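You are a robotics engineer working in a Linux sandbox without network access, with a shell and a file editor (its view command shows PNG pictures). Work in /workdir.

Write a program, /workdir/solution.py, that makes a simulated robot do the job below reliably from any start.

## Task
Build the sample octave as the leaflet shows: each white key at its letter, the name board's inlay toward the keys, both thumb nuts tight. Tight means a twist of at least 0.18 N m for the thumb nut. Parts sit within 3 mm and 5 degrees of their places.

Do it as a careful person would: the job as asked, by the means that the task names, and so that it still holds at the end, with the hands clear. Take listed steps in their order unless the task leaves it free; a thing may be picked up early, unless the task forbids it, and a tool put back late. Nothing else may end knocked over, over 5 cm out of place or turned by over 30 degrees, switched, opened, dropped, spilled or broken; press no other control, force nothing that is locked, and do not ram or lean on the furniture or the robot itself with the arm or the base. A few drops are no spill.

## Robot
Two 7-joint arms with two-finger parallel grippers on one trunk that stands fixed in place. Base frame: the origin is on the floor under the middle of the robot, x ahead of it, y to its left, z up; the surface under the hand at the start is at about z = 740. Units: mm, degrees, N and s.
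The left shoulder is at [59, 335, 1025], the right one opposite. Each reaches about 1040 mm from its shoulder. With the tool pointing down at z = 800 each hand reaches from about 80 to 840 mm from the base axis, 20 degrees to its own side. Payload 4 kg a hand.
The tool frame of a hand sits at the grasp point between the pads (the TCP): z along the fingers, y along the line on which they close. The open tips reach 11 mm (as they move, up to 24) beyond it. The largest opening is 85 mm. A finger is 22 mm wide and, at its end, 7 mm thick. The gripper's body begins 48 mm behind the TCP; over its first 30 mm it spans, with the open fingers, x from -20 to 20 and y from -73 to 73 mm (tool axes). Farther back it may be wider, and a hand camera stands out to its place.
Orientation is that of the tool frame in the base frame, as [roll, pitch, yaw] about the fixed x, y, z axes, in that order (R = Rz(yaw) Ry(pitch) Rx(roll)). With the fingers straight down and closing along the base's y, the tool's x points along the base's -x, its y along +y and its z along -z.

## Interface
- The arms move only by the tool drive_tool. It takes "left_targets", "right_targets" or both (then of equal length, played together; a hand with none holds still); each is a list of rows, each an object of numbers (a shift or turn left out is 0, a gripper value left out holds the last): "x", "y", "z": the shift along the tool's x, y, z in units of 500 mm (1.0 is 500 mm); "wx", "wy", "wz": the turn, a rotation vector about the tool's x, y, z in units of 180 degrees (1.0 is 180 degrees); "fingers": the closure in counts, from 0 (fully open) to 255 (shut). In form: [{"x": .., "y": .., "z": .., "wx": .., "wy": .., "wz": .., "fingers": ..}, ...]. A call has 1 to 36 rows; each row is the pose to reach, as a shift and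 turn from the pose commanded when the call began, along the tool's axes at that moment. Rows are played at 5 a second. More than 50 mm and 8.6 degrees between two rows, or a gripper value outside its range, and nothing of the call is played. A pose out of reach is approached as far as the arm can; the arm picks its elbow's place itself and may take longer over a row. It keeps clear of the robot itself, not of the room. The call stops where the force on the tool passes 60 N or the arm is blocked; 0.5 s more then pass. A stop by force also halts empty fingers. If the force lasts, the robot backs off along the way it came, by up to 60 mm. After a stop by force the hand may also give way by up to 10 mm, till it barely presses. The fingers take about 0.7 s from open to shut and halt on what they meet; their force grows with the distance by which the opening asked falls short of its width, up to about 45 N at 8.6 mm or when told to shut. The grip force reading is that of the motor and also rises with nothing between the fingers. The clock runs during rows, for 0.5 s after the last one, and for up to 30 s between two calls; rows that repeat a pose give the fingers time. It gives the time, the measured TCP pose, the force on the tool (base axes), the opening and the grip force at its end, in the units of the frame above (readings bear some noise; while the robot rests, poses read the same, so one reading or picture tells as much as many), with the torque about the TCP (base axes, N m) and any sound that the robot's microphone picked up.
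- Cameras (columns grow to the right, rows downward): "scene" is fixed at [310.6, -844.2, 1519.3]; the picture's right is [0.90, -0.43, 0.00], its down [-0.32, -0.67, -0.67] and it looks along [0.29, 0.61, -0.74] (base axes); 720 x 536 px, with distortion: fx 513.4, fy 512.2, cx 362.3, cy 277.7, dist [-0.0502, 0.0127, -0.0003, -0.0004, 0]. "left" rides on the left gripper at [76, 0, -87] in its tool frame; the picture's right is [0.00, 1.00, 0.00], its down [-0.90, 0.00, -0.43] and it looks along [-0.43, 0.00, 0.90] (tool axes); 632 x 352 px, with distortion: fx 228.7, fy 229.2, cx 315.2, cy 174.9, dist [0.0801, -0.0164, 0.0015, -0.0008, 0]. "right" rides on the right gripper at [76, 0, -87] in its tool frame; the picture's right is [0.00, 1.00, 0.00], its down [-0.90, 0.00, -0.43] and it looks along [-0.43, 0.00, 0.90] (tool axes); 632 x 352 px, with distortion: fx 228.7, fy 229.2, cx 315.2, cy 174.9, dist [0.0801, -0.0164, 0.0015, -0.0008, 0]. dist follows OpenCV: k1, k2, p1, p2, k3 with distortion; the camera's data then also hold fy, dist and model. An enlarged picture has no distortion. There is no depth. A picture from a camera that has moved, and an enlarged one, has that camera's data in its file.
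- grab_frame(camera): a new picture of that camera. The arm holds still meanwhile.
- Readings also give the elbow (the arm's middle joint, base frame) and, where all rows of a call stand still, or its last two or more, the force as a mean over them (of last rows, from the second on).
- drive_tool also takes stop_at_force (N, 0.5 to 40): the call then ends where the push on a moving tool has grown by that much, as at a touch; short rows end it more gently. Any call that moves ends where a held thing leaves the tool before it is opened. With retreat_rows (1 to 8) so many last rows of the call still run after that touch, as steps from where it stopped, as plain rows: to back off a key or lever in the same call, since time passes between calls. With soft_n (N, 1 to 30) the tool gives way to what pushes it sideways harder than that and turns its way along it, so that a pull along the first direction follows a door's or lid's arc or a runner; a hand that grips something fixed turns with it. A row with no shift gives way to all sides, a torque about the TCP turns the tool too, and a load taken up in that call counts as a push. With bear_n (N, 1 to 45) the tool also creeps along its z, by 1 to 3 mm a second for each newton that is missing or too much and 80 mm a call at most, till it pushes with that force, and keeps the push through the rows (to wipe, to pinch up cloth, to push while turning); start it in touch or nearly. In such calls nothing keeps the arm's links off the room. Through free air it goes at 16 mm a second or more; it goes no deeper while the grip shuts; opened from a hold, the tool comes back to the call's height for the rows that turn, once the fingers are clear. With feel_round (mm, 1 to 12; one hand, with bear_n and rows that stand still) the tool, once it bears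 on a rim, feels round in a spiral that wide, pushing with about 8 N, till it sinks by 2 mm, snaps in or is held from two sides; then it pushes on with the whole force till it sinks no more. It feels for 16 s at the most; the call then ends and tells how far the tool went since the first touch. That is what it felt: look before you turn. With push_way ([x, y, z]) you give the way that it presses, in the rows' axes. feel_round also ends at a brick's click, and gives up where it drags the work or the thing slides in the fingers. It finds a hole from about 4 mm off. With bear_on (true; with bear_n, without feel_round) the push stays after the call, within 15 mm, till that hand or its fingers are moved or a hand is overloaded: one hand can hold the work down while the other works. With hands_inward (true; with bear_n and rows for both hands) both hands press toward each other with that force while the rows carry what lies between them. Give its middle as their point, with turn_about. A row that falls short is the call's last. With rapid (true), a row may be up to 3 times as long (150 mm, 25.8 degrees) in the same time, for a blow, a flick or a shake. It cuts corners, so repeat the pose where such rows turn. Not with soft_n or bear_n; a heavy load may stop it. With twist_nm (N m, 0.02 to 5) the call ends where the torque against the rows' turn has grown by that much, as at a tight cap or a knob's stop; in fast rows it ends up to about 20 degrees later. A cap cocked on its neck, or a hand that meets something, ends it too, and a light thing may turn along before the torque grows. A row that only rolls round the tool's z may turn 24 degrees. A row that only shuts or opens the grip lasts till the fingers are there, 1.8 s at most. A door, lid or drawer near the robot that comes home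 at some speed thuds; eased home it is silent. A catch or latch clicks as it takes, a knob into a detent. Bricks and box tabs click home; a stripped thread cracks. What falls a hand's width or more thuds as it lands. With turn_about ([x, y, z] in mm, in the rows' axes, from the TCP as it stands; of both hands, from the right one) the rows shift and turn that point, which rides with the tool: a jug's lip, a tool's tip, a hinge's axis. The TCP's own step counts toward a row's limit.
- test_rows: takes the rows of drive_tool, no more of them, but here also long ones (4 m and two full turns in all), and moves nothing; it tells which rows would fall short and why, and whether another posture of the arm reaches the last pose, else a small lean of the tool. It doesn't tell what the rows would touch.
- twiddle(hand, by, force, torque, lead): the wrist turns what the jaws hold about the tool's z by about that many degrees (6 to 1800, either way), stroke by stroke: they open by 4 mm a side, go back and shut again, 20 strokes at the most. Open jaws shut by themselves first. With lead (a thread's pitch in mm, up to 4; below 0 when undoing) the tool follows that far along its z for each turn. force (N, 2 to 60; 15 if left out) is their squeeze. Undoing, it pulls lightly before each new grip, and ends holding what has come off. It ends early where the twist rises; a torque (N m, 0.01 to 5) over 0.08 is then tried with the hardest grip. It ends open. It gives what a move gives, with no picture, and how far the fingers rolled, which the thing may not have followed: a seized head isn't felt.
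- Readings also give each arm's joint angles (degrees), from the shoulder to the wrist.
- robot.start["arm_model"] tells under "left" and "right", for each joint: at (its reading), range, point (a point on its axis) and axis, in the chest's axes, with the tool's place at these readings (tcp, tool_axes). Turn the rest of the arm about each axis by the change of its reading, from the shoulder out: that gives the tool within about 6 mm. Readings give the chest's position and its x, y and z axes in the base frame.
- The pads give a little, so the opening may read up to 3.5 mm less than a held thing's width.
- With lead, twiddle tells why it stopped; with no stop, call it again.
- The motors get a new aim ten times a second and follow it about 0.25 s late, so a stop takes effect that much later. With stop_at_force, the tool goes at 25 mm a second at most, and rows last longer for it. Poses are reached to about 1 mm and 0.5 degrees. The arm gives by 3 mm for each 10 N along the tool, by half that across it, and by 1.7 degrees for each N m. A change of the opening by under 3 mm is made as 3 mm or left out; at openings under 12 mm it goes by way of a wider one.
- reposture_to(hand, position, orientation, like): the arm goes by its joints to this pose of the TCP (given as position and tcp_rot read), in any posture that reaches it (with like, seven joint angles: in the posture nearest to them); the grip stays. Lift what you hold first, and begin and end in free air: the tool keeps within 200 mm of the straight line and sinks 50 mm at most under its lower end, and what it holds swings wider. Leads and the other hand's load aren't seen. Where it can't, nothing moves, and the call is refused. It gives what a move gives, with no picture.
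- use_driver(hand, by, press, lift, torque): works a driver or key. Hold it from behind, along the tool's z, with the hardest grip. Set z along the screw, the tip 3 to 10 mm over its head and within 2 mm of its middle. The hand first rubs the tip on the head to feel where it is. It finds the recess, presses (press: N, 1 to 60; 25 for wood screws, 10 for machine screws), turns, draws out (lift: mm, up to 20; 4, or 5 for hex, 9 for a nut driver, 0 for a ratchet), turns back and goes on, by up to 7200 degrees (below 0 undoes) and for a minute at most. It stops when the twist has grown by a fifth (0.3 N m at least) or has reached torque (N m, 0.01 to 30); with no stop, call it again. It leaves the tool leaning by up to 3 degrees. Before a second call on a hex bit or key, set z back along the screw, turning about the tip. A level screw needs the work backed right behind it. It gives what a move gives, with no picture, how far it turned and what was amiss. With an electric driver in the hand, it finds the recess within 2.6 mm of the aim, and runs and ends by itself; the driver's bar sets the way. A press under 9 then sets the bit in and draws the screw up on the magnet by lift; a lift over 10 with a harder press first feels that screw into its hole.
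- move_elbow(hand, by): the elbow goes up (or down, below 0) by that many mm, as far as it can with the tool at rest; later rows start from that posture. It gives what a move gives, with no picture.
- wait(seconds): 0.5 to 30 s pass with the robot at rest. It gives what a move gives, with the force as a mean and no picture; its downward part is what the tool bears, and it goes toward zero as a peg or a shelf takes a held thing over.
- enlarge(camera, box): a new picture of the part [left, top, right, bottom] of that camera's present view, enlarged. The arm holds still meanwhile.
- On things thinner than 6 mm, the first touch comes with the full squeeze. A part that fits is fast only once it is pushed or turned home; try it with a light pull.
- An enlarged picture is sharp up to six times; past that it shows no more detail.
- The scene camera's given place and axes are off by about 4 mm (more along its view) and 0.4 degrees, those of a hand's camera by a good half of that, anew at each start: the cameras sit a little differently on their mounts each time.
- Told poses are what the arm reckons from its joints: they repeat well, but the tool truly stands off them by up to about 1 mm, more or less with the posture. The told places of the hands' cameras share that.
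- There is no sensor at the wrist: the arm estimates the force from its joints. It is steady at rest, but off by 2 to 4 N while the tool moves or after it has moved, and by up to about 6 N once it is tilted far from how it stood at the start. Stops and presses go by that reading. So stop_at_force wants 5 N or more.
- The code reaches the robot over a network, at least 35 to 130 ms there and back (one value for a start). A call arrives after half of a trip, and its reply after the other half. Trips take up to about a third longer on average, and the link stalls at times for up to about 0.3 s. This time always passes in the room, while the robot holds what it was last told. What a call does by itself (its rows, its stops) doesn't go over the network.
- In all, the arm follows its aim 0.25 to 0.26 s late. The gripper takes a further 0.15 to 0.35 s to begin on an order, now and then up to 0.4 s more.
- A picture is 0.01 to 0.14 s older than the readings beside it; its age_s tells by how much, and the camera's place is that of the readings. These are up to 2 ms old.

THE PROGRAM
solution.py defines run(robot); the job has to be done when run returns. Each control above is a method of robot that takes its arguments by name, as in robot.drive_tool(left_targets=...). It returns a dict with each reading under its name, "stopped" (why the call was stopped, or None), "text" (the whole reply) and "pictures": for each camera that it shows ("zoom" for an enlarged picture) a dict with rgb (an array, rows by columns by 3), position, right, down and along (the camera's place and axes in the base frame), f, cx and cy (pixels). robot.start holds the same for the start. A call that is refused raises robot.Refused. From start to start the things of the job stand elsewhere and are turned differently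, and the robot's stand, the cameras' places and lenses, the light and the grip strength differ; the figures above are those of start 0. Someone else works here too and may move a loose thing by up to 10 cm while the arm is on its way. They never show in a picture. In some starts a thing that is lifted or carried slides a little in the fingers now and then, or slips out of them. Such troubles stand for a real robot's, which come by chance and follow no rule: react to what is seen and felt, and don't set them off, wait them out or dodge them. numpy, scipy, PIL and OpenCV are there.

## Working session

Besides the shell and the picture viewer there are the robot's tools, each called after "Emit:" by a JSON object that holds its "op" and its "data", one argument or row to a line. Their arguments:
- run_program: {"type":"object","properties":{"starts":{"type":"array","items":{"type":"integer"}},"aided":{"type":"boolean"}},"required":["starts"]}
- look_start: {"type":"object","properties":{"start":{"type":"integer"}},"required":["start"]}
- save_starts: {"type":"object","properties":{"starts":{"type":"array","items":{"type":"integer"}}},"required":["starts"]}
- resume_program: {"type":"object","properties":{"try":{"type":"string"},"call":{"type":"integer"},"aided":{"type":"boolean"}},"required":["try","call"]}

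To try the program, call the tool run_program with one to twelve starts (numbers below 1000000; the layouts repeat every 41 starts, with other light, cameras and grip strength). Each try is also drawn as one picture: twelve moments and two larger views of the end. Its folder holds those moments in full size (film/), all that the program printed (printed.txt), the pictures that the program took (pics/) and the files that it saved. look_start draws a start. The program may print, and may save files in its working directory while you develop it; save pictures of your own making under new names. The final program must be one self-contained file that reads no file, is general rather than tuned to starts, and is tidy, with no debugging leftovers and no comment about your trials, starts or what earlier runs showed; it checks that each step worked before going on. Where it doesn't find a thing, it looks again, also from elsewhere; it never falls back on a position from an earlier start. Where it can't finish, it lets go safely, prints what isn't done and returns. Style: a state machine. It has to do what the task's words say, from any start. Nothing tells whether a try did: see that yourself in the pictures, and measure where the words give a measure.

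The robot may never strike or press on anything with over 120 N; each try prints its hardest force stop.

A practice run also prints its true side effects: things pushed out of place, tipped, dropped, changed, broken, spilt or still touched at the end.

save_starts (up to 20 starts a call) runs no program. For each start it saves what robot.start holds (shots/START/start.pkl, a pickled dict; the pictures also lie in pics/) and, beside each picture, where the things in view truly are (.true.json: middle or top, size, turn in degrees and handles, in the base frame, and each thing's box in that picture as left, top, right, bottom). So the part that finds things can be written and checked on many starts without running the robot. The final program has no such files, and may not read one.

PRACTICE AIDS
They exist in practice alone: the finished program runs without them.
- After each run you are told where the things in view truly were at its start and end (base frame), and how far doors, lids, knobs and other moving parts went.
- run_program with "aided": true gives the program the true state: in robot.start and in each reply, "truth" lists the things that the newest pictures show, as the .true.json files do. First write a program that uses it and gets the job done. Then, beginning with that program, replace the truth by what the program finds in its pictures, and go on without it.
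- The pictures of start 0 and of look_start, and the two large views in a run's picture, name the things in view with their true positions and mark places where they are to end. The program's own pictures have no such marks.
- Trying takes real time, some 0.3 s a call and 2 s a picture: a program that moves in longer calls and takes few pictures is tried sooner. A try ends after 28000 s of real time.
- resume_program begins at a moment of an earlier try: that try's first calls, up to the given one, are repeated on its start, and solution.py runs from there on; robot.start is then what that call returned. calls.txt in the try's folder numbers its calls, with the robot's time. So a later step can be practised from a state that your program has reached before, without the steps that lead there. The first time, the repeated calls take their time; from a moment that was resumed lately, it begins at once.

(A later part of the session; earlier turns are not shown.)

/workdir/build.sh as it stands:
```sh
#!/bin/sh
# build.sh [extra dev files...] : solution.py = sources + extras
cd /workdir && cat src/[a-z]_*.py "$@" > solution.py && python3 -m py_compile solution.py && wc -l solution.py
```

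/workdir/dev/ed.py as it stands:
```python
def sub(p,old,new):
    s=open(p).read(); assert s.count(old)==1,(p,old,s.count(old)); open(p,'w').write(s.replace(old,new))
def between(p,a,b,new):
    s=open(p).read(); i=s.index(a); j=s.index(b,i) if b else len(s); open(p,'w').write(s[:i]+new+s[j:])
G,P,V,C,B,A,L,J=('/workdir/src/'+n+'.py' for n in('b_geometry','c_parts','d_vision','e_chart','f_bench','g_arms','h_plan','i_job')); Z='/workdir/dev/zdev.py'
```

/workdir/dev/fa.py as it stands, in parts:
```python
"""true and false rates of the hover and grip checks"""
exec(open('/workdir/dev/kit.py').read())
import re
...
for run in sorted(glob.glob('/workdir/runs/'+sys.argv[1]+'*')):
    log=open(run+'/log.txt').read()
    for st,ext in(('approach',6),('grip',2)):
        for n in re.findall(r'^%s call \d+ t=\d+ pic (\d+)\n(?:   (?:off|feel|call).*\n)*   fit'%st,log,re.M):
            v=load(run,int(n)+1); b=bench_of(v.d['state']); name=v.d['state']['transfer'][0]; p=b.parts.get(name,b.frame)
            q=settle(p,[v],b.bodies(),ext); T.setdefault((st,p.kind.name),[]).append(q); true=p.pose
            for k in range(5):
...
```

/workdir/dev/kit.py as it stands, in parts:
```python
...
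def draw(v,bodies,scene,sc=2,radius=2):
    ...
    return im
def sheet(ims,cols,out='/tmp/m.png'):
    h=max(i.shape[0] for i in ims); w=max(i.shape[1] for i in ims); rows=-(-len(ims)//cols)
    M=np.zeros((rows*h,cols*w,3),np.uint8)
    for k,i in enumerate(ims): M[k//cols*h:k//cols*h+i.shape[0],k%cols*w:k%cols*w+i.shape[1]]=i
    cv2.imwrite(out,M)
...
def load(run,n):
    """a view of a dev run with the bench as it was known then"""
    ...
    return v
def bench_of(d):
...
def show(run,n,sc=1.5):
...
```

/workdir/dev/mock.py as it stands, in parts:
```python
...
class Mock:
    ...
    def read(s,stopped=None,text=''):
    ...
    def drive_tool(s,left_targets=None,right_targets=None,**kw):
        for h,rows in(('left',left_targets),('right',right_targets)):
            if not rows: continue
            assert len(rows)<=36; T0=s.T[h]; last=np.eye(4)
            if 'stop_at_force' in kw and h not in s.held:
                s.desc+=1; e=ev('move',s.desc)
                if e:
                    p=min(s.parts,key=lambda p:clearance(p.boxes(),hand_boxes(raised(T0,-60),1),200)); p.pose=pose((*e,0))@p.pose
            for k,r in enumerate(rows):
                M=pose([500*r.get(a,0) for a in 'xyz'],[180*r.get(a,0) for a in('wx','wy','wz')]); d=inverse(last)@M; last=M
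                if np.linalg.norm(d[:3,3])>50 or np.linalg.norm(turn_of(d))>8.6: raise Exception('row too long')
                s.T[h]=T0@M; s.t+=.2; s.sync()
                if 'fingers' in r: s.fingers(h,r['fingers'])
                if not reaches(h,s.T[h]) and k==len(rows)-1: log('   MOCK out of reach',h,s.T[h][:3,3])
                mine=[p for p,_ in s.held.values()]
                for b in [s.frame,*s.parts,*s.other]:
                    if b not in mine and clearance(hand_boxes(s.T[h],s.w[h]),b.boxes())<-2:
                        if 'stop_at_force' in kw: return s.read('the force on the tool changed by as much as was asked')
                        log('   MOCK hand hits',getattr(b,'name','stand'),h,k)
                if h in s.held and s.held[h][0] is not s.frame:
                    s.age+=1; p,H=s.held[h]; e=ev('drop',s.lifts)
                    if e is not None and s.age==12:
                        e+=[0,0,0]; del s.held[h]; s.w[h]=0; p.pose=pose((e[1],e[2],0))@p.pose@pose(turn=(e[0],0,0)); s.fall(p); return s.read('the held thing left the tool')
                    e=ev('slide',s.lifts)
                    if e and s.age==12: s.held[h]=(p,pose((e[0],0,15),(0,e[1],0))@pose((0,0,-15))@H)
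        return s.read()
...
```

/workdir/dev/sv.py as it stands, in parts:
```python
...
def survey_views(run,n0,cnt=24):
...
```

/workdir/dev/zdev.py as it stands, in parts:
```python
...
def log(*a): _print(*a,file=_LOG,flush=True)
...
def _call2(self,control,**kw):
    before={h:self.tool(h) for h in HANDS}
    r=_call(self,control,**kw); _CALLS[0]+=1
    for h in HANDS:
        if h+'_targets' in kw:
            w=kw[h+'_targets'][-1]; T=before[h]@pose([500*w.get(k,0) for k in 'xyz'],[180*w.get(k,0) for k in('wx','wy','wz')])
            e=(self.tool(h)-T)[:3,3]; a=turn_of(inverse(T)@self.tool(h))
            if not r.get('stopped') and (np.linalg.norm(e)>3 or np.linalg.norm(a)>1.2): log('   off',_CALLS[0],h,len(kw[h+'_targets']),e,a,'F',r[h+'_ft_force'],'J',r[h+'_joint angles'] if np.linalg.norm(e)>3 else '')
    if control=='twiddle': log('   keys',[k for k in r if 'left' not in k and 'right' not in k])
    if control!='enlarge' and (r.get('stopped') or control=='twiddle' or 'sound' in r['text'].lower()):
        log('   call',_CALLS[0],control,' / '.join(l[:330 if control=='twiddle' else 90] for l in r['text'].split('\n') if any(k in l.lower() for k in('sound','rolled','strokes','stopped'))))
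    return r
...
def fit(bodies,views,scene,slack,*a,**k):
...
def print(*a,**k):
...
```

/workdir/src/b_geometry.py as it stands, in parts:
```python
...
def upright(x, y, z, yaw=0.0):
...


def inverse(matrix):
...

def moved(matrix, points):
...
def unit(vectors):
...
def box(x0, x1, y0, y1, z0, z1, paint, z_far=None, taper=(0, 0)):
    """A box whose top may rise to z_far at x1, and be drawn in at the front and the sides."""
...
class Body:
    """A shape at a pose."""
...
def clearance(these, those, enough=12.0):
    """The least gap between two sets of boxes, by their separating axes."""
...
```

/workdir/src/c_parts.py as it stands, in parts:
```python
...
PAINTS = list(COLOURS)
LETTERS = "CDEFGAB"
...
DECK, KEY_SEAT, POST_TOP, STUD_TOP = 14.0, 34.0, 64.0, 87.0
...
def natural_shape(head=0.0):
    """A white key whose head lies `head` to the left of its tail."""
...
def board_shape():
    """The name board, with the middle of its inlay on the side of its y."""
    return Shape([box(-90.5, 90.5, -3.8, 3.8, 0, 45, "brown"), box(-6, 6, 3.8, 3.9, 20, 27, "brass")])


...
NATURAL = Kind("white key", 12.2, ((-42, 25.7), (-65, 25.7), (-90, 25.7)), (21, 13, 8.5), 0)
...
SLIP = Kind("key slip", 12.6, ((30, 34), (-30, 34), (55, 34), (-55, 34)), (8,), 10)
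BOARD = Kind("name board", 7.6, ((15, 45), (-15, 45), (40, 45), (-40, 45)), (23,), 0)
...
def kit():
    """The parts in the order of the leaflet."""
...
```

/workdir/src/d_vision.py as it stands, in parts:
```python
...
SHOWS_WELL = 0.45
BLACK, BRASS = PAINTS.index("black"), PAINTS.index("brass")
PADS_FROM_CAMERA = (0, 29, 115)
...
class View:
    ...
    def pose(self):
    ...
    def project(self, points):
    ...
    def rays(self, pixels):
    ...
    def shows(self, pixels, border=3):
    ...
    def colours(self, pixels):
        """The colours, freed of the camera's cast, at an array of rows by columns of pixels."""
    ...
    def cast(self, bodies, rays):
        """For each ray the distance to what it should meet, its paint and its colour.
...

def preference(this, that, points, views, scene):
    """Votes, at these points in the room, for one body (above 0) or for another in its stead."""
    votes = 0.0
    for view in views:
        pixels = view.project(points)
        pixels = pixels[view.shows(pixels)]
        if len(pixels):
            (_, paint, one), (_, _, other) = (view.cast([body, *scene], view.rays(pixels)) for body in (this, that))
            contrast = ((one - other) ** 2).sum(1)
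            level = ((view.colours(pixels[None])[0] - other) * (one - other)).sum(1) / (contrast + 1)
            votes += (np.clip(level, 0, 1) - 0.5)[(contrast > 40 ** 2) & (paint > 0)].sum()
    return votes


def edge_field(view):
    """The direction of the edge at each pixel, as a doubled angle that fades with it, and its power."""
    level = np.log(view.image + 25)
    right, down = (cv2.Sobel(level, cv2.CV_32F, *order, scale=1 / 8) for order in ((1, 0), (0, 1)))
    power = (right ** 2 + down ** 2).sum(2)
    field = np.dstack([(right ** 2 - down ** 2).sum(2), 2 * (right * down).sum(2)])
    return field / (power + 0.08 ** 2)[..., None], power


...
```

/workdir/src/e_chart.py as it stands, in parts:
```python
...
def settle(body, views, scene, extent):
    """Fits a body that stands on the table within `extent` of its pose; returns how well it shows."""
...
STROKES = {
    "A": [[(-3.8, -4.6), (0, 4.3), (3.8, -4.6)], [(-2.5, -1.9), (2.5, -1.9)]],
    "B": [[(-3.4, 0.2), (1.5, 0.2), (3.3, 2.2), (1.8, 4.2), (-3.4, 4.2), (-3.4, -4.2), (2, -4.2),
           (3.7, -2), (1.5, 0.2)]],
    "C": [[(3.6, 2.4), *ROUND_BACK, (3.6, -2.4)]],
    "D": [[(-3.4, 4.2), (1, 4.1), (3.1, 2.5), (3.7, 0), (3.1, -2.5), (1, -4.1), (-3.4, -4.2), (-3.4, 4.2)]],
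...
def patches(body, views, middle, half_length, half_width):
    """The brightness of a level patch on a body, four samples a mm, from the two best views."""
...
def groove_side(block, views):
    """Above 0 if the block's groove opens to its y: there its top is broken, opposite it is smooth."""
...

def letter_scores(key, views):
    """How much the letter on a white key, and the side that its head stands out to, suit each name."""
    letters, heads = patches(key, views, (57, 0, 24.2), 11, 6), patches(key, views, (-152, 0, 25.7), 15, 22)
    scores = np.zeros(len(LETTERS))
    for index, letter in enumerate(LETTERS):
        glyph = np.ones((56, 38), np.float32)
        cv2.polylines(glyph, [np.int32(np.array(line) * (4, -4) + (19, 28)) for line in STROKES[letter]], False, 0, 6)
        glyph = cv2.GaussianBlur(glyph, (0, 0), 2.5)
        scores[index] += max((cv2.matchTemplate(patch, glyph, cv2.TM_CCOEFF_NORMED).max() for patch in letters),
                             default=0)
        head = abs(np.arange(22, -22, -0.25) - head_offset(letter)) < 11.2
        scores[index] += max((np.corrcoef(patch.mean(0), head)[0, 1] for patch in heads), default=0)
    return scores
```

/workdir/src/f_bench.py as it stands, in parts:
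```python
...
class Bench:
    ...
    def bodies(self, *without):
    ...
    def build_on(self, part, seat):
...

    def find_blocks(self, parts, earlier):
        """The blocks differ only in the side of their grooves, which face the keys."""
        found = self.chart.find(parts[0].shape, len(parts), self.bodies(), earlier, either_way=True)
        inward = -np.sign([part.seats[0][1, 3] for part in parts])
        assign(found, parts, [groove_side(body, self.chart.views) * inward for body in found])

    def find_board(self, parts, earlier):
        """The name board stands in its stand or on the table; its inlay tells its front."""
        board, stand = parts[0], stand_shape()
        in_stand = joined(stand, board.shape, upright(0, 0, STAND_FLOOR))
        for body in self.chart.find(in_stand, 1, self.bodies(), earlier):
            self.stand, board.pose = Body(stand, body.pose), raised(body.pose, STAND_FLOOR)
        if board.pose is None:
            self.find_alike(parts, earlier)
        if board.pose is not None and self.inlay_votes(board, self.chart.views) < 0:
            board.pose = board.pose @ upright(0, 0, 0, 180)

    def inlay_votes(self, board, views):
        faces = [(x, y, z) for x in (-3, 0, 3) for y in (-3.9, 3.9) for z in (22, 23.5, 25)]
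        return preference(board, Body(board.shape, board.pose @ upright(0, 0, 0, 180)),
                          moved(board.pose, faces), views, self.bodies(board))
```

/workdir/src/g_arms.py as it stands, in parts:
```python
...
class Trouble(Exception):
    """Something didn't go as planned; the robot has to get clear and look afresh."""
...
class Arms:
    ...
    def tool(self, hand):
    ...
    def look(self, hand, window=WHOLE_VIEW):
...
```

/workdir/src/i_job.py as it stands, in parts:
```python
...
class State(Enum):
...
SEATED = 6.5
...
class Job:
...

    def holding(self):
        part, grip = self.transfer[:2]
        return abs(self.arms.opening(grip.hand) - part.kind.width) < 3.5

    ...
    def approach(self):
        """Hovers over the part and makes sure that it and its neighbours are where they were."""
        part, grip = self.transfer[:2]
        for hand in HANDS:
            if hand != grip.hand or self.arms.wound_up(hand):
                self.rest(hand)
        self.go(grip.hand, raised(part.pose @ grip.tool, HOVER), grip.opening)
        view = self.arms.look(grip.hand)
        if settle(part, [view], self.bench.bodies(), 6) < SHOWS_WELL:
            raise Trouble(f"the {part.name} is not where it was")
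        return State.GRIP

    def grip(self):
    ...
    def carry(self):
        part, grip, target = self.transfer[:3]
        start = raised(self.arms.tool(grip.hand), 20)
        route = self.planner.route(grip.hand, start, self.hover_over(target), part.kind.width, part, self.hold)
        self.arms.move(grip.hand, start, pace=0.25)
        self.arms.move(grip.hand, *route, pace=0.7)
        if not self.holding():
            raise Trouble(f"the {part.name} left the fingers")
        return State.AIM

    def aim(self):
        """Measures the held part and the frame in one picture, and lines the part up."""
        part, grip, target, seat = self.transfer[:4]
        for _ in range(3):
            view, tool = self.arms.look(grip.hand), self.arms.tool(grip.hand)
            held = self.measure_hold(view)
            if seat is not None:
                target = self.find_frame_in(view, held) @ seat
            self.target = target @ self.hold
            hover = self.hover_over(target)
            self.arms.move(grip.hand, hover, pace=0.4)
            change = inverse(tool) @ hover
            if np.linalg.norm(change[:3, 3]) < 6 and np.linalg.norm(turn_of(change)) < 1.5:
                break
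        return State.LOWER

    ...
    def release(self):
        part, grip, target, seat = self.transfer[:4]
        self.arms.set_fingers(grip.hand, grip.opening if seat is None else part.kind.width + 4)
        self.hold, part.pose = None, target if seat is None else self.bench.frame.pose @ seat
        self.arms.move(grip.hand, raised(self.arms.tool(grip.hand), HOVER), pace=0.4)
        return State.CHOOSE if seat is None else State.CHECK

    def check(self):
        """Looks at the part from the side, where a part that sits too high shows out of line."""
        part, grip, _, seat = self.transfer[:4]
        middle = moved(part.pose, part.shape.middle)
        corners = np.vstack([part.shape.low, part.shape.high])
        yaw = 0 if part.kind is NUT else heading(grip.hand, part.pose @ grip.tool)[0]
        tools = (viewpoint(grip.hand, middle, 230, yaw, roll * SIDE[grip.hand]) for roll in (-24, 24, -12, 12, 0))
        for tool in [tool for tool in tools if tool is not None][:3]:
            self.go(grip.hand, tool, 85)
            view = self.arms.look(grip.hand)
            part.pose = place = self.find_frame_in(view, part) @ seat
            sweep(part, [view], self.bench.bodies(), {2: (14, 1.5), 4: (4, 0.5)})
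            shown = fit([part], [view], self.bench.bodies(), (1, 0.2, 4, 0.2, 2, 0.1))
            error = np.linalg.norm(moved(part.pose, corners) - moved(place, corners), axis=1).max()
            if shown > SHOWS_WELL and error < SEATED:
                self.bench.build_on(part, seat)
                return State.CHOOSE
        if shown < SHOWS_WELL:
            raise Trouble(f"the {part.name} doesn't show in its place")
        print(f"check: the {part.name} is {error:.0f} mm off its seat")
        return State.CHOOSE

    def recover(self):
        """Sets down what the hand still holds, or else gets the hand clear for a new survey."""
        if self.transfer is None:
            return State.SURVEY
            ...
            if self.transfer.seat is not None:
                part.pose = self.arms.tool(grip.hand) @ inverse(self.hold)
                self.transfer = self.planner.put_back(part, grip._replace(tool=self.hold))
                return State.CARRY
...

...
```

```bash
cd /workdir && cat > /tmp/e.py <<'E'
exec(open('/workdir/dev/ed.py').read())
sub(J,'''    def holding(self):''','''    def confirm(self, view, extent):
        """Fits the part to be taken; the more often a survey has found it, the less has to show."""
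        part = self.transfer.part
        if settle(part, [view], self.bench.bodies(), extent) < SHOWS_WELL + 0.04 * (2 - part.tries):
            raise Trouble(f"the {part.name} is not where it was")

    def holding(self):''')
sub(J,"""        view = self.arms.look(grip.hand)
        if settle(part, [view], self.bench.bodies(), 6) < SHOWS_WELL:
            raise Trouble(f"the {part.name} is not where it was")
""","""        self.confirm(self.arms.look(grip.hand), 6)
""")
sub(J,"""        view = self.arms.look(grip.hand)
        if not self.holding() or settle(part, [view], self.bench.bodies(), 2) < SHOWS_WELL:
            raise Trouble(f"the fingers did not close on the {part.name}")
""","""        if not self.holding():
            raise Trouble(f"the fingers did not close on the {part.name}")
        view = self.arms.look(grip.hand)
        self.confirm(view, 2)
""")
sub(J,"SHOWS_WELL + 0.04 * (2 - part.tries)","SHOWS_WELL - 0.04 * (part.tries - 1)")
sub(J,"        return State.CHOOSE if seat is None else State.CHECK\n","""        if seat is not None:
            return State.CHECK
        return State.RECOVER if self.misses else State.CHOOSE
""")
sub(J,"""                part.pose = self.arms.tool(grip.hand) @ inverse(self.hold)
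""","""                part.pose, self.misses = self.arms.tool(grip.hand) @ inverse(self.hold), 1
""")
sub(Z,"    if control=='twiddle': log('   keys',[k for k in r if 'left' not in k and 'right' not in k])\n","    if 'held thing' in (r.get('stopped') or ''): t=_J[0].transfer; log('   SLIP',t.part.name,'at',(self.tool(t.grip.hand)-t.part.pose@t.grip.tool)[:3,3])\n")
E
python3 /tmp/e.py; ./build.sh dev/zdev.py
cat > dev/marg.py <<'E'
"""margins of letters, grooves, block direction, inlay in first surveys"""
exec(open('/workdir/dev/sv.py').read().split("if __name__")[0])
for run in sys.argv[1:]:
    vs,_=survey_views(run,2,32); d=load(run,35).d['state']; b=bench_of(d); P=b.parts
    S=np.array([letter_scores(Body(natural_shape(),P['key '+l].pose),vs) for l in LETTERS])
    m=min((S[i,i]+S[j,j]-S[i,j]-S[j,i],LETTERS[i]+LETTERS[j]) for i in range(7) for j in range(i))
    own=min((S[i,i]-np.delete(S[i],i).max(),LETTERS[i]) for i in range(7))
    out=[]
    for n in('bass','treble'):
        p=P[n+' key block']
        if p.pose is None: continue
        q=[settle(Body(p.shape,p.pose@upright(0,0,0,y)),vs,b.bodies(p),4) for y in(0,180)]; out.append((round(groove_side(p,vs),1),round(q[0],2),round(q[1],2)))
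    print(run,'swap %.2f %s own %.2f %s'%(*m,*own),np.array(out).tolist(),'inlay %.1f'%b.inlay_votes(P['name board'],vs),flush=True)
E
python3 dev/marg.py 019_start44 019_start46 019_start57 020_start52 021_start45 021_start50 021_start54
```

```text
1789 solution.py
019_start44 swap 0.52 BE own 0.17 E [[-4.099999904632568, 0.94, 0.64], [3.4000000953674316, 0.82, 0.56]] inlay 8.3
019_start46 swap 0.32 GD own 0.11 G [[-2.700000047683716, 0.91, 0.75], [1.100000023841858, 0.87, 0.62]] inlay 12.9
019_start57 swap 0.21 GD own -0.06 E [[-3.299999952316284, 0.83, 0.47], [1.600000023841858, 0.71, 0.46]] inlay 4.0
020_start52 swap 0.39 GD own 0.15 G [[-2.0999999046325684, 0.81, 0.56], [3.5, 0.77, 0.52]] inlay 8.5
021_start45 swap 0.35 GD own -0.06 B [[-2.9000000953674316, 0.83, 0.6], [3.0, 0.68, 0.45]] inlay 9.0
021_start50 swap 0.36 GD own -0.08 B [[-1.7999999523162842, 0.88, 0.68], [3.5, 0.94, 0.57]] inlay 13.7
021_start54 swap 0.35 GD own 0.06 G [[-3.200000047683716, 0.92, 0.65], [3.0, 0.86, 0.62]] inlay 3.5
```

```bash
cd /workdir && cat > /tmp/t.py <<'E'
exec(open('/workdir/dev/kit.py').read())
import re
rows=[];PT={l:[] for l in LETTERS}
for run in sorted(glob.glob('/workdir/runs/021*')+glob.glob('/workdir/runs/019_start57')):
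    log=open(run+'/log.txt').read()
    for st,ext in(('approach',6),('grip',2)):
        out=[]
        for n in re.findall(r'^%s call \d+ t=\d+ pic (\d+)\n(?:   (?:off|feel|call).*\n)*   fit'%st,log,re.M):
            v=load(run,int(n)+1); b=bench_of(v.d['state']); name=v.d['state']['transfer'][0]; p=b.parts.get(name,b.frame)
            if p.kind is not NATURAL: continue
            settle(p,[v],b.bodies(),ext); s=letter_scores(p,[v]); i=LETTERS.index(name[-1]); out.append('%s%.2f/%.2f'%(name[-1],s[i],s[i]-np.delete(s,i).max()))
            pt=patches(p,[v],(57,0,24.2),11,6)
            if st=='grip' and pt: PT[name[-1]].append(pt[0])
        print(os.path.basename(run),st,' '.join(out))
ims=[]
for l in LETTERS:
    g=np.ones((88,48),np.float32); cv2.polylines(g,[np.int32(np.array(line)*(4,-4)+(24,44)) for line in STROKES[l]],False,0,6); g=cv2.GaussianBlur(g,(0,0),2.5)*200
    ims.append(np.vstack([g]+(PT[l]+[g*0]*4)[:3]))
cv2.imwrite('/tmp/m.png',cv2.resize(np.hstack(ims),None,fx=2,fy=2))
E
python3 /tmp/t.py
```

```text
019_start57 approach C0.97/-0.00 D1.94/0.29 E1.92/0.22 E0.97/-0.00 E1.91/0.22 F0.97/0.00 G1.91/0.23 A0.98/0.08 B0.97/0.00 B1.94/0.33
019_start57 grip C0.00/0.00 D0.00/0.00 E0.00/0.00 E0.00/0.00 E0.00/0.00 F0.00/0.00 G0.00/0.00 A0.00/0.00 B0.00/0.00 B0.00/0.00
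021_start45 approach C1.93/0.40 D0.98/0.08 E1.93/0.22 F1.94/0.47 G1.90/0.24 A1.93/0.69 B1.94/0.34
021_start45 grip C0.00/0.00 D0.00/0.00 E0.00/0.00 F0.00/0.00 G0.00/0.00 A0.00/0.00 B0.00/0.00
021_start50 approach C1.92/0.39 D1.93/0.29 E1.91/0.22 F1.94/0.46 G1.92/0.26 A1.91/0.70 B1.93/0.33
021_start50 grip C0.00/0.00 D0.00/0.00 E0.00/0.00 F0.00/0.00 G0.00/0.00 A0.00/0.00 B0.00/0.00
021_start54 approach C1.93/0.41 D0.98/0.10 E1.93/0.22 F1.94/0.48 G0.98/0.10 A1.93/0.71 B1.93/0.34
021_start54 grip C0.00/0.00 D0.00/0.00 E0.00/0.00 F0.00/0.00 G0.00/0.00 A0.00/0.00 B0.00/0.00[ WARN:0@142.947] global loadsave.cpp:1063 imwrite_ Unsupported depth image for selected encoder is fallbacked to CV_8U.
```

View /tmp/m.png

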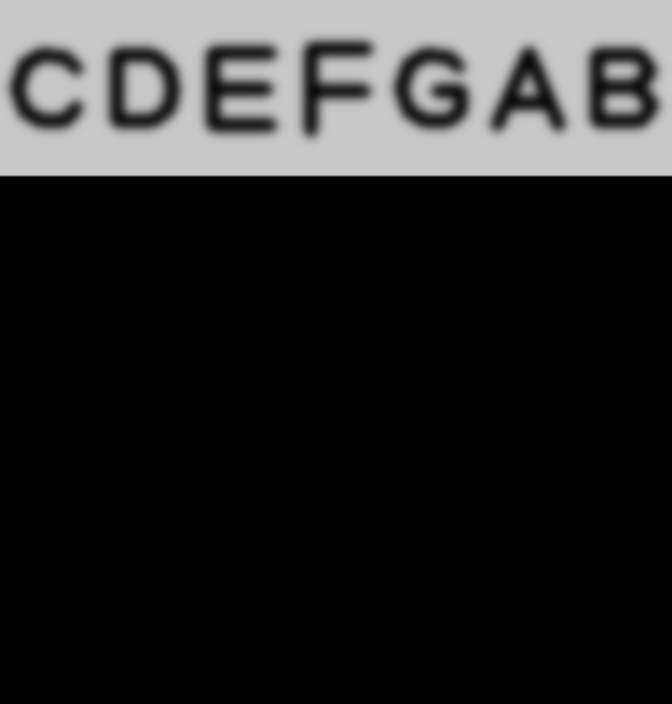

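```bash
cd /workdir && cat > /tmp/e.py <<'E'
exec(open('/workdir/dev/ed.py').read())
sub(B,'''    def find_blocks(self, parts, earlier):''','''    def reread(self, key, view):
        """Whether a close view shows another key's letter on it; the two then trade their poses."""
        scores = dict(zip(LETTERS, letter_scores(key, [view])))
        for other in self.to_do:
            if other.name == f"key {max(scores, key=scores.get)}" and scores[other.name[-1]] > scores[key.name[-1]] + 0.15:
                key.pose, other.pose = other.pose, key.pose
                return True
        return False

    def find_blocks(self, parts, earlier):''')
sub(J,"""        self.confirm(self.arms.look(grip.hand), 6)
        return State.GRIP
""","""        view = self.arms.look(grip.hand)
        self.confirm(view, 6)
        return State.CHOOSE if part.kind is NATURAL and self.bench.reread(part, view) else State.GRIP
""")
sub(J,"""            if shown > SHOWS_WELL and error < SEATED:
                self.bench.build_on(part, seat)
                return State.CHOOSE
""","""            if shown > SHOWS_WELL and error < SEATED:
                if part.kind is BOARD and self.bench.inlay_votes(part, [view]) < -2:
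                    part.pose = place @ upright(0, 0, 0, 180)
                else:
                    self.bench.build_on(part, seat)
                return State.CHOOSE
""")
E
python3 /tmp/e.py; ./build.sh dev/zdev.py
cat > /tmp/t.py <<'E'
exec(open('/workdir/dev/kit.py').read())
ims=[]
for run,n in (('021_start45',224),('021_start50',121),('021_start54',291),('020_start46',None),('020_start52',None)):
    n=n or len(glob.glob(f'/workdir/runs/{run}/v*.png')); v=load(run,n); b=bench_of(v.d['state']); p=b.parts['name board']
    fit([b.frame],[v],[p],(3,3,1,.1,.1,1),pivot=(170,0,DECK)); p.pose=b.frame.pose@p.seats[0]; fit([p],[v],b.bodies(),(1,.2,4,.2,2,.1))
    a=b.inlay_votes(p,[v]); print(run,a,(inverse(p.pose)@v.pose)[:3,3]); ims.append(draw(v,[p],b.bodies(),1))
sheet(ims[2:],3)
E
python3 /tmp/t.py
```

```text
1802 solution.py
021_start45 1.6706904511314389 [  2.25 -96.31 233.65]
021_start50 -0.6351488746979623 [ -5.94 -92.03 230.2 ]
021_start54 2.4104835306717325 [ -3.19 -94.93 236.41]
020_start46 4.5 [ 77.39  86.35 215.58]
020_start52 2.124217649692134 [ -0.85 -92.85 228.18]
```

View /tmp/m.png

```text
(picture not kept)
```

```bash
cd /workdir && cat > /tmp/t.py <<'E'
exec(open('/workdir/dev/sv.py').read().split("if __name__")[0])
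def faces(p,vs,scene):
    out=[]
    for v in vs:
        eye=moved(inverse(p.pose),v.pose[:3,3]); side=np.sign(eye[1]); c=moved(p.pose,(0,side*3.9,23.5)); slant=abs(eye[1])/np.linalg.norm(eye-(0,0,23.5))
        if slant<.12 or not v.shows(v.project(c),20): continue
        d=v.cast([p,*scene],unit(c-v.pose[:3,3])[None])[0][0]
        if d<np.linalg.norm(c-v.pose[:3,3])-5: continue
        x,z=np.meshgrid(np.arange(-60,60,.5),np.arange(45,0,-.5)); im=v.colours(v.project(moved(p.pose,np.dstack([x,0*x+side*3.9,z]))))
        im=np.uint8(np.clip(im[:,:,::-1]*1.6,0,255)).copy(); cv2.putText(im,'%+d %.2f'%(side,slant),(2,12),0,.4,(255,255,0),1); out.append((slant,im))
    return [i for s,i in sorted(out,key=lambda t:-t[0])]
rows=[]
for run in '019_start44 019_start46 019_start57 020_start52 021_start45 021_start50 021_start54'.split():
    vs,_=survey_views(run,2,32); b=bench_of(load(run,35).d['state']); p=b.parts['name board']; f=faces(p,vs,b.bodies(p))
    rows+= (f+[np.zeros_like(f[0])]*6)[:6]
for run,n in (('021_start45',224),('021_start50',121),('021_start54',291),('020_start46',107)):
    v=load(run,n); b=bench_of(v.d['state']); p=b.parts['name board']
    fit([b.frame],[v],[p],(3,3,1,.1,.1,1),pivot=(170,0,DECK)); p.pose=b.frame.pose@p.seats[0]; fit([p],[v],b.bodies(),(1,.2,4,.2,2,.1)); rows+=faces(p,[v],b.bodies(p))
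sheet(rows,6)
E
python3 /tmp/t.py
```

```text
(no output)
```

View /tmp/m.png

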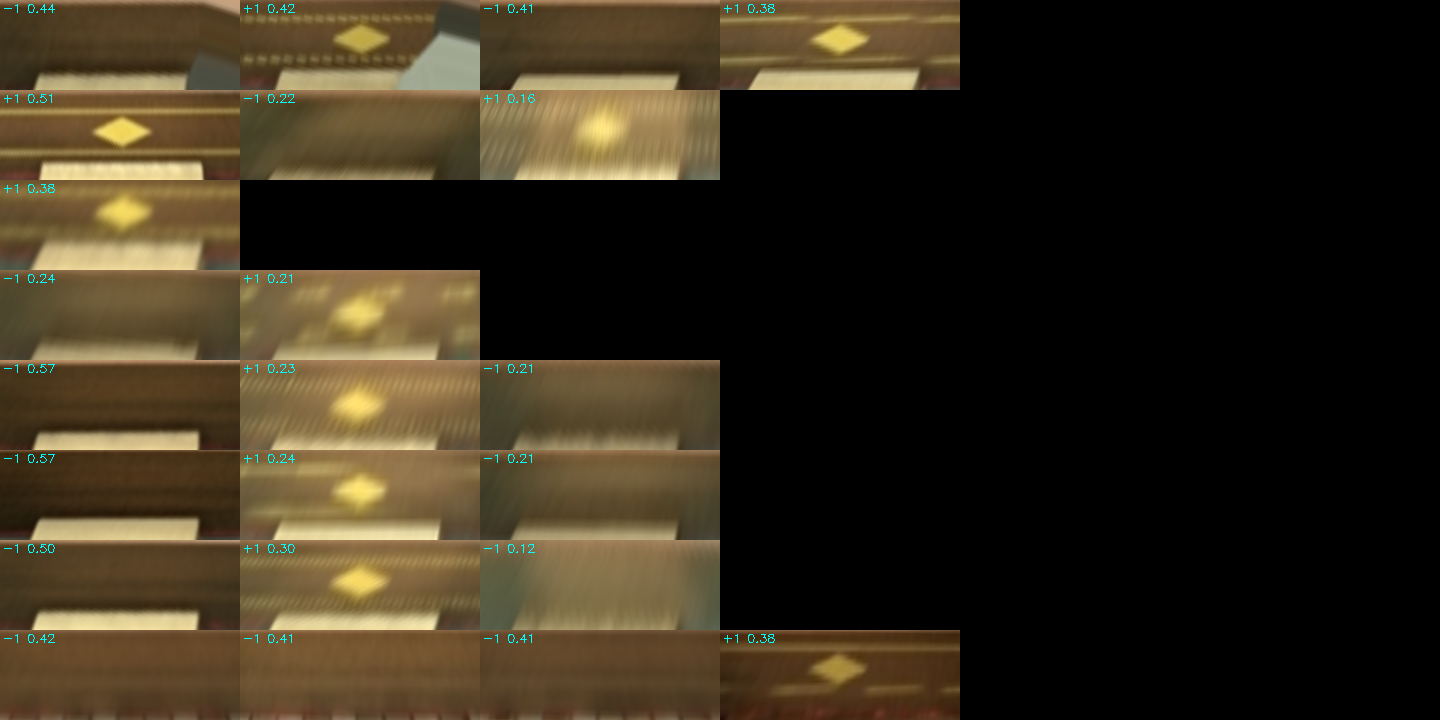

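```bash
cd /workdir && cat > /tmp/e.py <<'E'
exec(open('/workdir/dev/ed.py').read())
between(V,"def preference(","def edge_field(","")
sub(V,'BLACK, BRASS = PAINTS.index("black"), PAINTS.index("brass")','BLACK, BRASS, BROWN = (PAINTS.index(paint) for paint in ("black", "brass", "brown"))')
sub(P,'box(-6, 6, 3.8, 3.9, 20, 27, "brass")','box(-6, 6, 3.8, 3.9, 21, 29, "brass")')
between(B,"\n    def inlay_votes(self, board, views):",None,"")
sub(B,"self.inlay_votes(board, self.chart.views) < 0:","inlay_side(board, self.chart.views, self.bodies()) < 0:")
sub(C,"def letter_scores(key, views):",'''def inlay_side(board, views, scene):
    """Above 0 if the inlay is on the side of the board's y: there it outshines the wood beside it."""
    votes = 0.0
    for view in views:
        slant = unit(moved(inverse(board.pose), view.pose[:3, 3]))[1]
        pixels = view.project(moved(board.pose, [(x, 3.8 * np.sign(slant), 25) for x in (-24, 0, 24)]))
        if view.shows(pixels).all() and np.isin(view.cast(scene, view.rays(pixels))[1], (BROWN, BRASS)).all():
            left, middle, right = np.log(view.colours(pixels[None])[0, :, 1] + 10)
            votes += slant * np.clip((middle - max(left, right)) / 0.2 - 1, -1, 1)
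    return votes


def letter_scores(key, views):''')
sub(J,"self.bench.inlay_votes(part, [view]) < -2:","inlay_side(part, [view], self.bench.bodies()) < -0.2:")
sub('/workdir/dev/marg.py',"b.inlay_votes(P['name board'],vs)","inlay_side(P['name board'],vs,b.bodies())")
E
python3 /tmp/e.py; ./build.sh dev/zdev.py
cat > /tmp/t.py <<'E'
exec(open('/workdir/dev/sv.py').read().split("if __name__")[0])
for run in '019_start44 019_start46 019_start57 020_start52 021_start45 021_start50 021_start54'.split():
    vs,_=survey_views(run,2,32); b=bench_of(load(run,35).d['state']); p=b.parts['name board']; a=inlay_side(p,vs,b.bodies()); p.pose=p.pose@upright(0,0,0,180); print(run,round(a,2),round(inlay_side(p,vs,b.bodies()),2))
for run,n in (('021_start45',224),('021_start50',121),('021_start54',291),('020_start46',107)):
    v=load(run,n); b=bench_of(v.d['state']); p=b.parts['name board']
    fit([b.frame],[v],[p],(3,3,1,.1,.1,1),pivot=(170,0,DECK)); p.pose=b.frame.pose@p.seats[0]; fit([p],[v],b.bodies(),(1,.2,4,.2,2,.1)); print(run,inlay_side(p,[v],b.bodies()))
E
python3 /tmp/t.py; cp runs/021_start50/$(ls runs/021_start50 | grep choose | sed -n 2p) /tmp/s50.pkl; time timeout 500 python3 dev/mock.py /tmp/s50.pkl; grep -c . /tmp/mock/log.txt; grep "TROUBLE\|MOCK" /tmp/mock/log.txt | sort | uniq -c
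```

```text
1795 solution.py
019_start44 1.55 -1.55
019_start46 0.83 -0.83
019_start57 0.39 -0.39
020_start52 0.94 -0.94
021_start45 0.96 -0.96
021_start50 1.39 -1.39
021_start54 0.84 -0.84
021_start45 0.3810624851753229
021_start50 0.3710980669425376
021_start54 0.37261417064847135
020_start46 0.3528150514121657
('Not done:', 'key slip, name board')
on frame: 17 ['key F', 'key G', 'key A', 'sharp 3', 'sharp 4', 'key C', 'key E', 'key B', 'key D', 'sharp 2', 'sharp 5', 'sharp 1']
651
      8   TROUBLE the key slip doesn't go home
real	7m11.342s
user	9m50.880s
sys	0m20.133s
```

```bash
cd /workdir && grep -A16 -m1 "^== key slip" /tmp/mock/log.txt | cut -c1-200; for r in runs/021*; do grep -A18 -m1 "^== key slip" $r/log.txt | grep "==\|feel\|like" | cut -c1-200; done
```

```text
== key slip left at [749.74 352.06 171.4 ] grip [30.  0. 50.] z [ 0.  0. -1.] flip True cost 9.0 to [ 221.67 -177.49   91.89] seat 10.5 cpu 0.2
approach call 342 t=366 pic 111
   fit v112 1 q 1.00 [ 1.04  0.05 -0.    0.   -0.   -0.09]
grip call 345 t=371 pic 112
   feel from [-0.95  0.14 62.  ] [ 0.    0.   -0.09] to [ 0. -0.  0.] [0. 0. 0.] F [0 0 0] w 26.69333333333333
   fit v113 1 q 0.94 [-0.   -0.   -0.    0.    0.   -0.98]
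   hold [-0.   -0.   -0.    0.    0.    0.02] w 12.408132739922646 J [0, 0, 0, 0, 0, 0, 0]
carry call 348 t=373 pic 113
aim call 351 t=380 pic 113
   like v114 221 q 0.33 slid [0. 0. 0.]
   fit v114 155 q 0.80 [ 0.69 -0.28 -1.18  0.04 -0.04  0.02]
lower call 353 t=380 pic 114
   call 354 drive_tool 
   feel from [-0.   0.  65.5] [-0.  0.  0.] to [0.   0.   8.19] [-0. -0. -0.] F [0 0 0] w 12.408132739922646
aim call 355 t=384 pic 114
   like v115 221 q 0.33 slid [-0.  0. -0.]
   fit v115 155 q 0.82 [ 1.63  0.05 -1.34  0.08 -0.08  0.02]
== key slip left at [502.39 365.18 175.56] grip [-30.   0.  50.] z [ 0.  0. -1.] flip True cost 3.0 to [ 260.39 -152.58   89.5 ] seat 10.5 cpu 0.3
   feel from [-0.33  0.58 61.61] [ 0.   -0.   -0.28] to [ 0.07 -0.02  0.11] [ 0.   -0.    0.22] F [-0.6 -0.3  1.4] w 27.4
   like v117 361 q 0.76 slid [-0.25 -0.   -0.  ]
   feel from [ 0.05  0.26 61.83] [ 0.02 -0.31  0.28] to [ 0.65 -0.04  0.83] [ 0.22  0.19 -0.12] F [-0.8  1.1  2.8] w 12.9
== key slip left at [750.14 351.97  -8.65] grip [-30.   0.  50.] z [ 0.  0. -1.] flip False cost 12.0 to [ 220.97 -176.19  -88.42] seat 10.5 cpu 0.2
   feel from [-2.19 -0.97 60.81] [ 0.1  -0.2   0.07] to [ 0.01 -0.17 -0.09] [ 0.1  -0.2  -0.03] F [ 0.9 -0.3  0.2] w 26.9
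   like v116 377 q 0.26 slid [-0.  0.  0.]
   feel from [ 0.12  0.58 61.1 ] [ 0.14 -0.2   0.12] to [0.22 0.48 0.9 ] [ 0.24 -0.2   0.02] F [ 0.4 -0.4  0.8] w 12.8
== key slip left at [661.51 404.43   2.15] grip [30.  0. 50.] z [ 0.  0. -1.] flip False cost 0.0 to [ 287.74 -133.37  -90.06] seat 10.5 cpu 0.3
   feel from [-0.94 -0.16 61.4 ] [0.1  0.   0.24] to [ 0.06 -0.16  0.3 ] [ 0.1  -0.   -0.26] F [2.  0.1 0.7] w 27.1
   like v286 412 q 0.66 slid [ 0.5 -1.5  0. ]
   feel from [-0.28  0.29 63.79] [ 0.03 -0.31  0.25] to [-0.18 -0.31  0.49] [ 0.03  0.29 -0.15] F [ 0.5 -0.1  2.6] w 12.7
```

```bash
cd /workdir && python3 - <<'E'
exec(open('/workdir/dev/ed.py').read())
sub('/workdir/dev/mock.py',"if b not in mine and clearance(","if b not in mine and not (b in s.on and b.kind is NATURAL and any(p.kind is SLIP for p in mine)) and clearance(")
E
./build.sh dev/zdev.py; rm -rf runs/00[3-8]_* runs/01[0-5]_*
```

```text
1795 solution.py
```

Emit:
{"op": "run_program", "data": {
  "starts": [42,43,47,48]
}}

```text
start 42: the program ran to its end; ended at 1077 s after 393 calls; force stops 0; side effects: none; picture: runs/022_start42/film.png
truly, at the start (base frame, mm): sample key frame middle [651.0, -61.0, 783.0], turned -89.0 degrees; natural key middle [598.0, 199.0, 755.0], turned -89.0 degrees; sharp key middle [678.0, 154.0, 759.0], turned -91.0 degrees; natural key middle [648.0, -247.0, 755.0], turned -89.0 degrees; sharp key middle [665.0, -288.0, 759.0], turned -88.0 degrees; natural key middle [579.0, -456.0, 755.0], turned -89.0 degrees; natural key middle [562.0, -371.0, 755.0], turned -90.0 degrees; sharp key middle [651.0, 238.0, 759.0], turned -89.0 degrees; natural key middle [592.0, 104.0, 755.0], turned -93.0 degrees; sharp key middle [689.0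, -412.0, 759.0], turned -93.0 degrees; natural key middle [602.0, 283.0, 755.0], turned -88.0 degrees; sharp key middle [706.0, 344.0, 759.0], turned -89.0 degrees; natural key middle [651.0, -326.0, 755.0], turned -90.0 degrees; bass key block middle [451.0, 401.0, 784.0], turned -96.0 degrees; treble key block middle [551.0, -519.0, 784.0], turned -93.0 degrees; key slip middle [541.0, 457.0, 757.0], turned -1.0 degrees
truly, at the end (base frame, mm): sample key frame middle [516.0, -62.0, 783.0], turned -89.0 degrees; natural key middle [513.0, 9.0, 791.0], turned -89.0 degrees; sharp key middle [540.0, -97.0, 795.0], turned -89.0 degrees; natural key middle [513.0, -15.0, 791.0], turned -89.0 degrees; sharp key middle [541.0, -124.0, 795.0], turned -89.0 degrees; natural key middle [514.0, -39.0, 791.0], turned -89.0 degrees; natural key middle [514.0, -62.0, 791.0], turned -89.0 degrees; sharp key middle [539.0, -1.0, 795.0], turned -89.0 degrees; natural key middle [514.0, -86.0, 791.0], turned -89.0 degrees; sharp key middle [540.0, -70.0, 795.0], turned -89.0 degrees; natural key middle [515.0, -110.0, 791.0], turned -89.0 degrees; sharp key middle [539.0, -29.0, 795.0], turned -89.0 degrees; natural key middle [515.0, -133.0, 791.0], turned -89.0 degrees; bass key block middle [434.0, 39.0, 800.0], turned -89.0 degrees; treble key block middle [438.0, -167.0, 800.0], turned -89.0 degrees; key slip middle [339.0, -65.0, 773.0], turned -89.0 degrees
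('The octave is built.',)

start 43: the program ran to its end; ended at 994 s after 624 calls; force stops 0; side effects: none; picture: runs/022_start43/film.png
truly, at the start (base frame, mm): sample key frame middle [636.0, -118.0, 783.0], turned -86.0 degrees; natural key middle [547.0, 146.0, 755.0], turned -90.0 degrees; sharp key middle [690.0, 107.0, 759.0], turned -90.0 degrees; natural key middle [631.0, -291.0, 755.0], turned -89.0 degrees; sharp key middle [656.0, -330.0, 759.0], turned -90.0 degrees; natural key middle [662.0, -504.0, 755.0], turned -91.0 degrees; natural key middle [617.0, -422.0, 755.0], turned -94.0 degrees; sharp key middle [692.0, 183.0, 759.0], turned -90.0 degrees; natural key middle [624.0, 67.0, 755.0], turned -89.0 degrees; sharp key middle [666.0, -467.0, 759.0], turned -90.0 degrees; natural key middle [679.0, 237.0, 755.0], turned -92.0 degrees; sharp key middle [653.0, 283.0, 759.0], turned -87.0 degrees; natural key middle [618.0, -368.0, 755.0], turned -91.0 degrees; bass key block middle [566.0, 350.0, 784.0], turned -93.0 degrees; treble key block middle [545.0, -572.0, 784.0], turned -98.0 degrees; key slip middle [815.0, 396.0, 757.0], turned 177.0 degrees
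truly, at the end (base frame, mm): sample key frame middle [480.0, -119.0, 783.0], turned -86.0 degrees; natural key middle [474.0, -48.0, 791.0], turned -86.0 degrees; sharp key middle [694.0, 41.0, 759.0], turned -89.0 degrees; natural key middle [475.0, -72.0, 791.0], turned -86.0 degrees; sharp key middle [500.0, -56.0, 795.0], turned -86.0 degrees; natural key middle [476.0, -95.0, 791.0], turned -86.0 degrees; natural key middle [478.0, -119.0, 791.0], turned -86.0 degrees; sharp key middle [684.0, 55.0, 759.0], turned -89.0 degrees; natural key middle [629.0, 24.0, 755.0], turned -89.0 degrees; sharp key middle [501.0, -84.0, 795.0], turned -86.0 degrees; natural key middle [651.0, 71.0, 755.0], turned -89.0 degrees; sharp key middle [472.0, 3.0, 769.0], turned 92.0 degrees; natural key middle [618.0, -368.0, 755.0], turned -91.0 degrees; bass key block middle [566.0, 350.0, 784.0], turned -93.0 degrees; treble key block middle [380.0, -558.0, 784.0], turned -9.0 degrees; key slip middle [815.0, 396.0, 757.0], turned 177.0 degrees
('Not done:', 'key G, key A, key B, sharp 3, sharp 4, sharp

start 47: the program ran to its end; ended at 1186 s after 462 calls; force stops 0; side effects: none; picture: runs/022_start47/film.png
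truly, at the start (base frame, mm): sample key frame middle [644.0, -56.0, 783.0], turned -89.0 degrees; natural key middle [618.0, 189.0, 755.0], turned -90.0 degrees; sharp key middle [666.0, 152.0, 759.0], turned -90.0 degrees; natural key middle [584.0, -222.0, 755.0], turned -91.0 degrees; sharp key middle [675.0, -278.0, 759.0], turned -93.0 degrees; natural key middle [635.0, -452.0, 755.0], turned -91.0 degrees; natural key middle [633.0, -384.0, 755.0], turned -90.0 degrees; sharp key middle [637.0, 246.0, 759.0], turned -92.0 degrees; natural key middle [672.0, 111.0, 755.0], turned -91.0 degrees; sharp key middle [666.0, -417.0, 759.0], turned -90.0 degrees; natural key middle [640.0, 289.0, 755.0], turned -90.0 degrees; sharp key middle [626.0, 333.0, 759.0], turned -88.0 degrees; natural key middle [625.0, -327.0, 755.0], turned -87.0 degrees; bass key block middle [535.0, 398.0, 784.0], turned -98.0 degrees; treble key block middle [563.0, -520.0, 784.0], turned -87.0 degrees; key slip middle [595.0, 461.0, 757.0], turned 3.0 degrees
truly, at the end (base frame, mm): sample key frame middle [520.0, -57.0, 783.0], turned -89.0 degrees; natural key middle [516.0, 14.0, 791.0], turned -89.0 degrees; sharp key middle [544.0, -92.0, 795.0], turned -89.0 degrees; natural key middle [517.0, -10.0, 791.0], turned -89.0 degrees; sharp key middle [542.0, 5.0, 795.0], turned -89.0 degrees; natural key middle [517.0, -33.0, 791.0], turned -89.0 degrees; natural key middle [518.0, -57.0, 791.0], turned -89.0 degrees; sharp key middle [543.0, -65.0, 795.0], turned -89.0 degrees; natural key middle [518.0, -80.0, 791.0], turned -89.0 degrees; sharp key middle [542.0, -23.0, 795.0], turned -89.0 degrees; natural key middle [519.0, -104.0, 791.0], turned -89.0 degrees;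 sharp key middle [544.0, -119.0, 795.0], turned -89.0 degrees; natural key middle [519.0, -128.0, 791.0], turned -89.0 degrees; bass key block middle [437.0, 44.0, 800.0], turned -89.0 degrees; treble key block middle [442.0, -161.0, 800.0], turned -89.0 degrees; key slip middle [343.0, -61.0, 773.0], turned -89.0 degrees
('The octave is built.',)

start 48: the program ran to its end; ended at 1232 s after 448 calls; force stops 0; side effects: none; picture: runs/022_start48/film.png
truly, at the start (base frame, mm): sample key frame middle [621.0, -78.0, 783.0], turned -91.0 degrees; natural key middle [645.0, 187.0, 755.0], turned -90.0 degrees; sharp key middle [639.0, 133.0, 759.0], turned -91.0 degrees; natural key middle [640.0, -237.0, 755.0], turned -90.0 degrees; sharp key middle [684.0, -276.0, 759.0], turned -93.0 degrees; natural key middle [673.0, -456.0, 755.0], turned -91.0 degrees; natural key middle [666.0, -374.0, 755.0], turned -89.0 degrees; sharp key middle [628.0, 235.0, 759.0], turned -85.0 degrees; natural key middle [624.0, 86.0, 755.0], turned -90.0 degrees; sharp key middle [666.0, -417.0, 759.0], turned -90.0 degrees; natural key middle [712.0, 289.0, 755.0], turned -89.0 degrees; sharp key middle [662.0, 341.0, 759.0], turned -94.0 degrees; natural key middle [640.0, -322.0, 755.0], turned -90.0 degrees; bass key block middle [561.0, 394.0, 784.0], turned -92.0 degrees; treble key block middle [452.0, -523.0, 784.0], turned -91.0 degrees; key slip middle [486.0, 476.0, 757.0], turned 6.0 degrees
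truly, at the end (base frame, mm): sample key frame middle [524.0, -77.0, 783.0], turned -91.0 degrees; natural key middle [524.0, -6.0, 791.0], turned -91.0 degrees; sharp key middle [547.0, -85.0, 795.0], turned -91.0 degrees; natural key middle [524.0, -29.0, 791.0], turned -91.0 degrees; sharp key middle [549.0, -16.0, 795.0], turned -91.0 degrees; natural key middle [523.0, -53.0, 791.0], turned -91.0 degrees; natural key middle [522.0, -76.0, 791.0], turned -91.0 degrees; sharp key middle [549.0, -44.0, 795.0], turned -91.0 degrees; natural key middle [522.0, -100.0, 791.0], turned -91.0 degrees; sharp key middle [547.0, -112.0, 795.0], turned -91.0 degrees; natural key middle [521.0, -123.0, 791.0], turned -91.0 degrees; sharp key middle [546.0, -139.0, 795.0], turned -91.0 degrees; natural key middle [520.0, -147.0, 791.0], turned -91.0 degrees; bass key block middle [447.0, 28.0, 800.0], turned -91.0 degrees; treble key block middle [441.0, -177.0, 800.0], turned -91.0 degrees; key slip middle [347.0, -72.0, 773.0], turned -92.0 degrees
('The octave is built.',)
```

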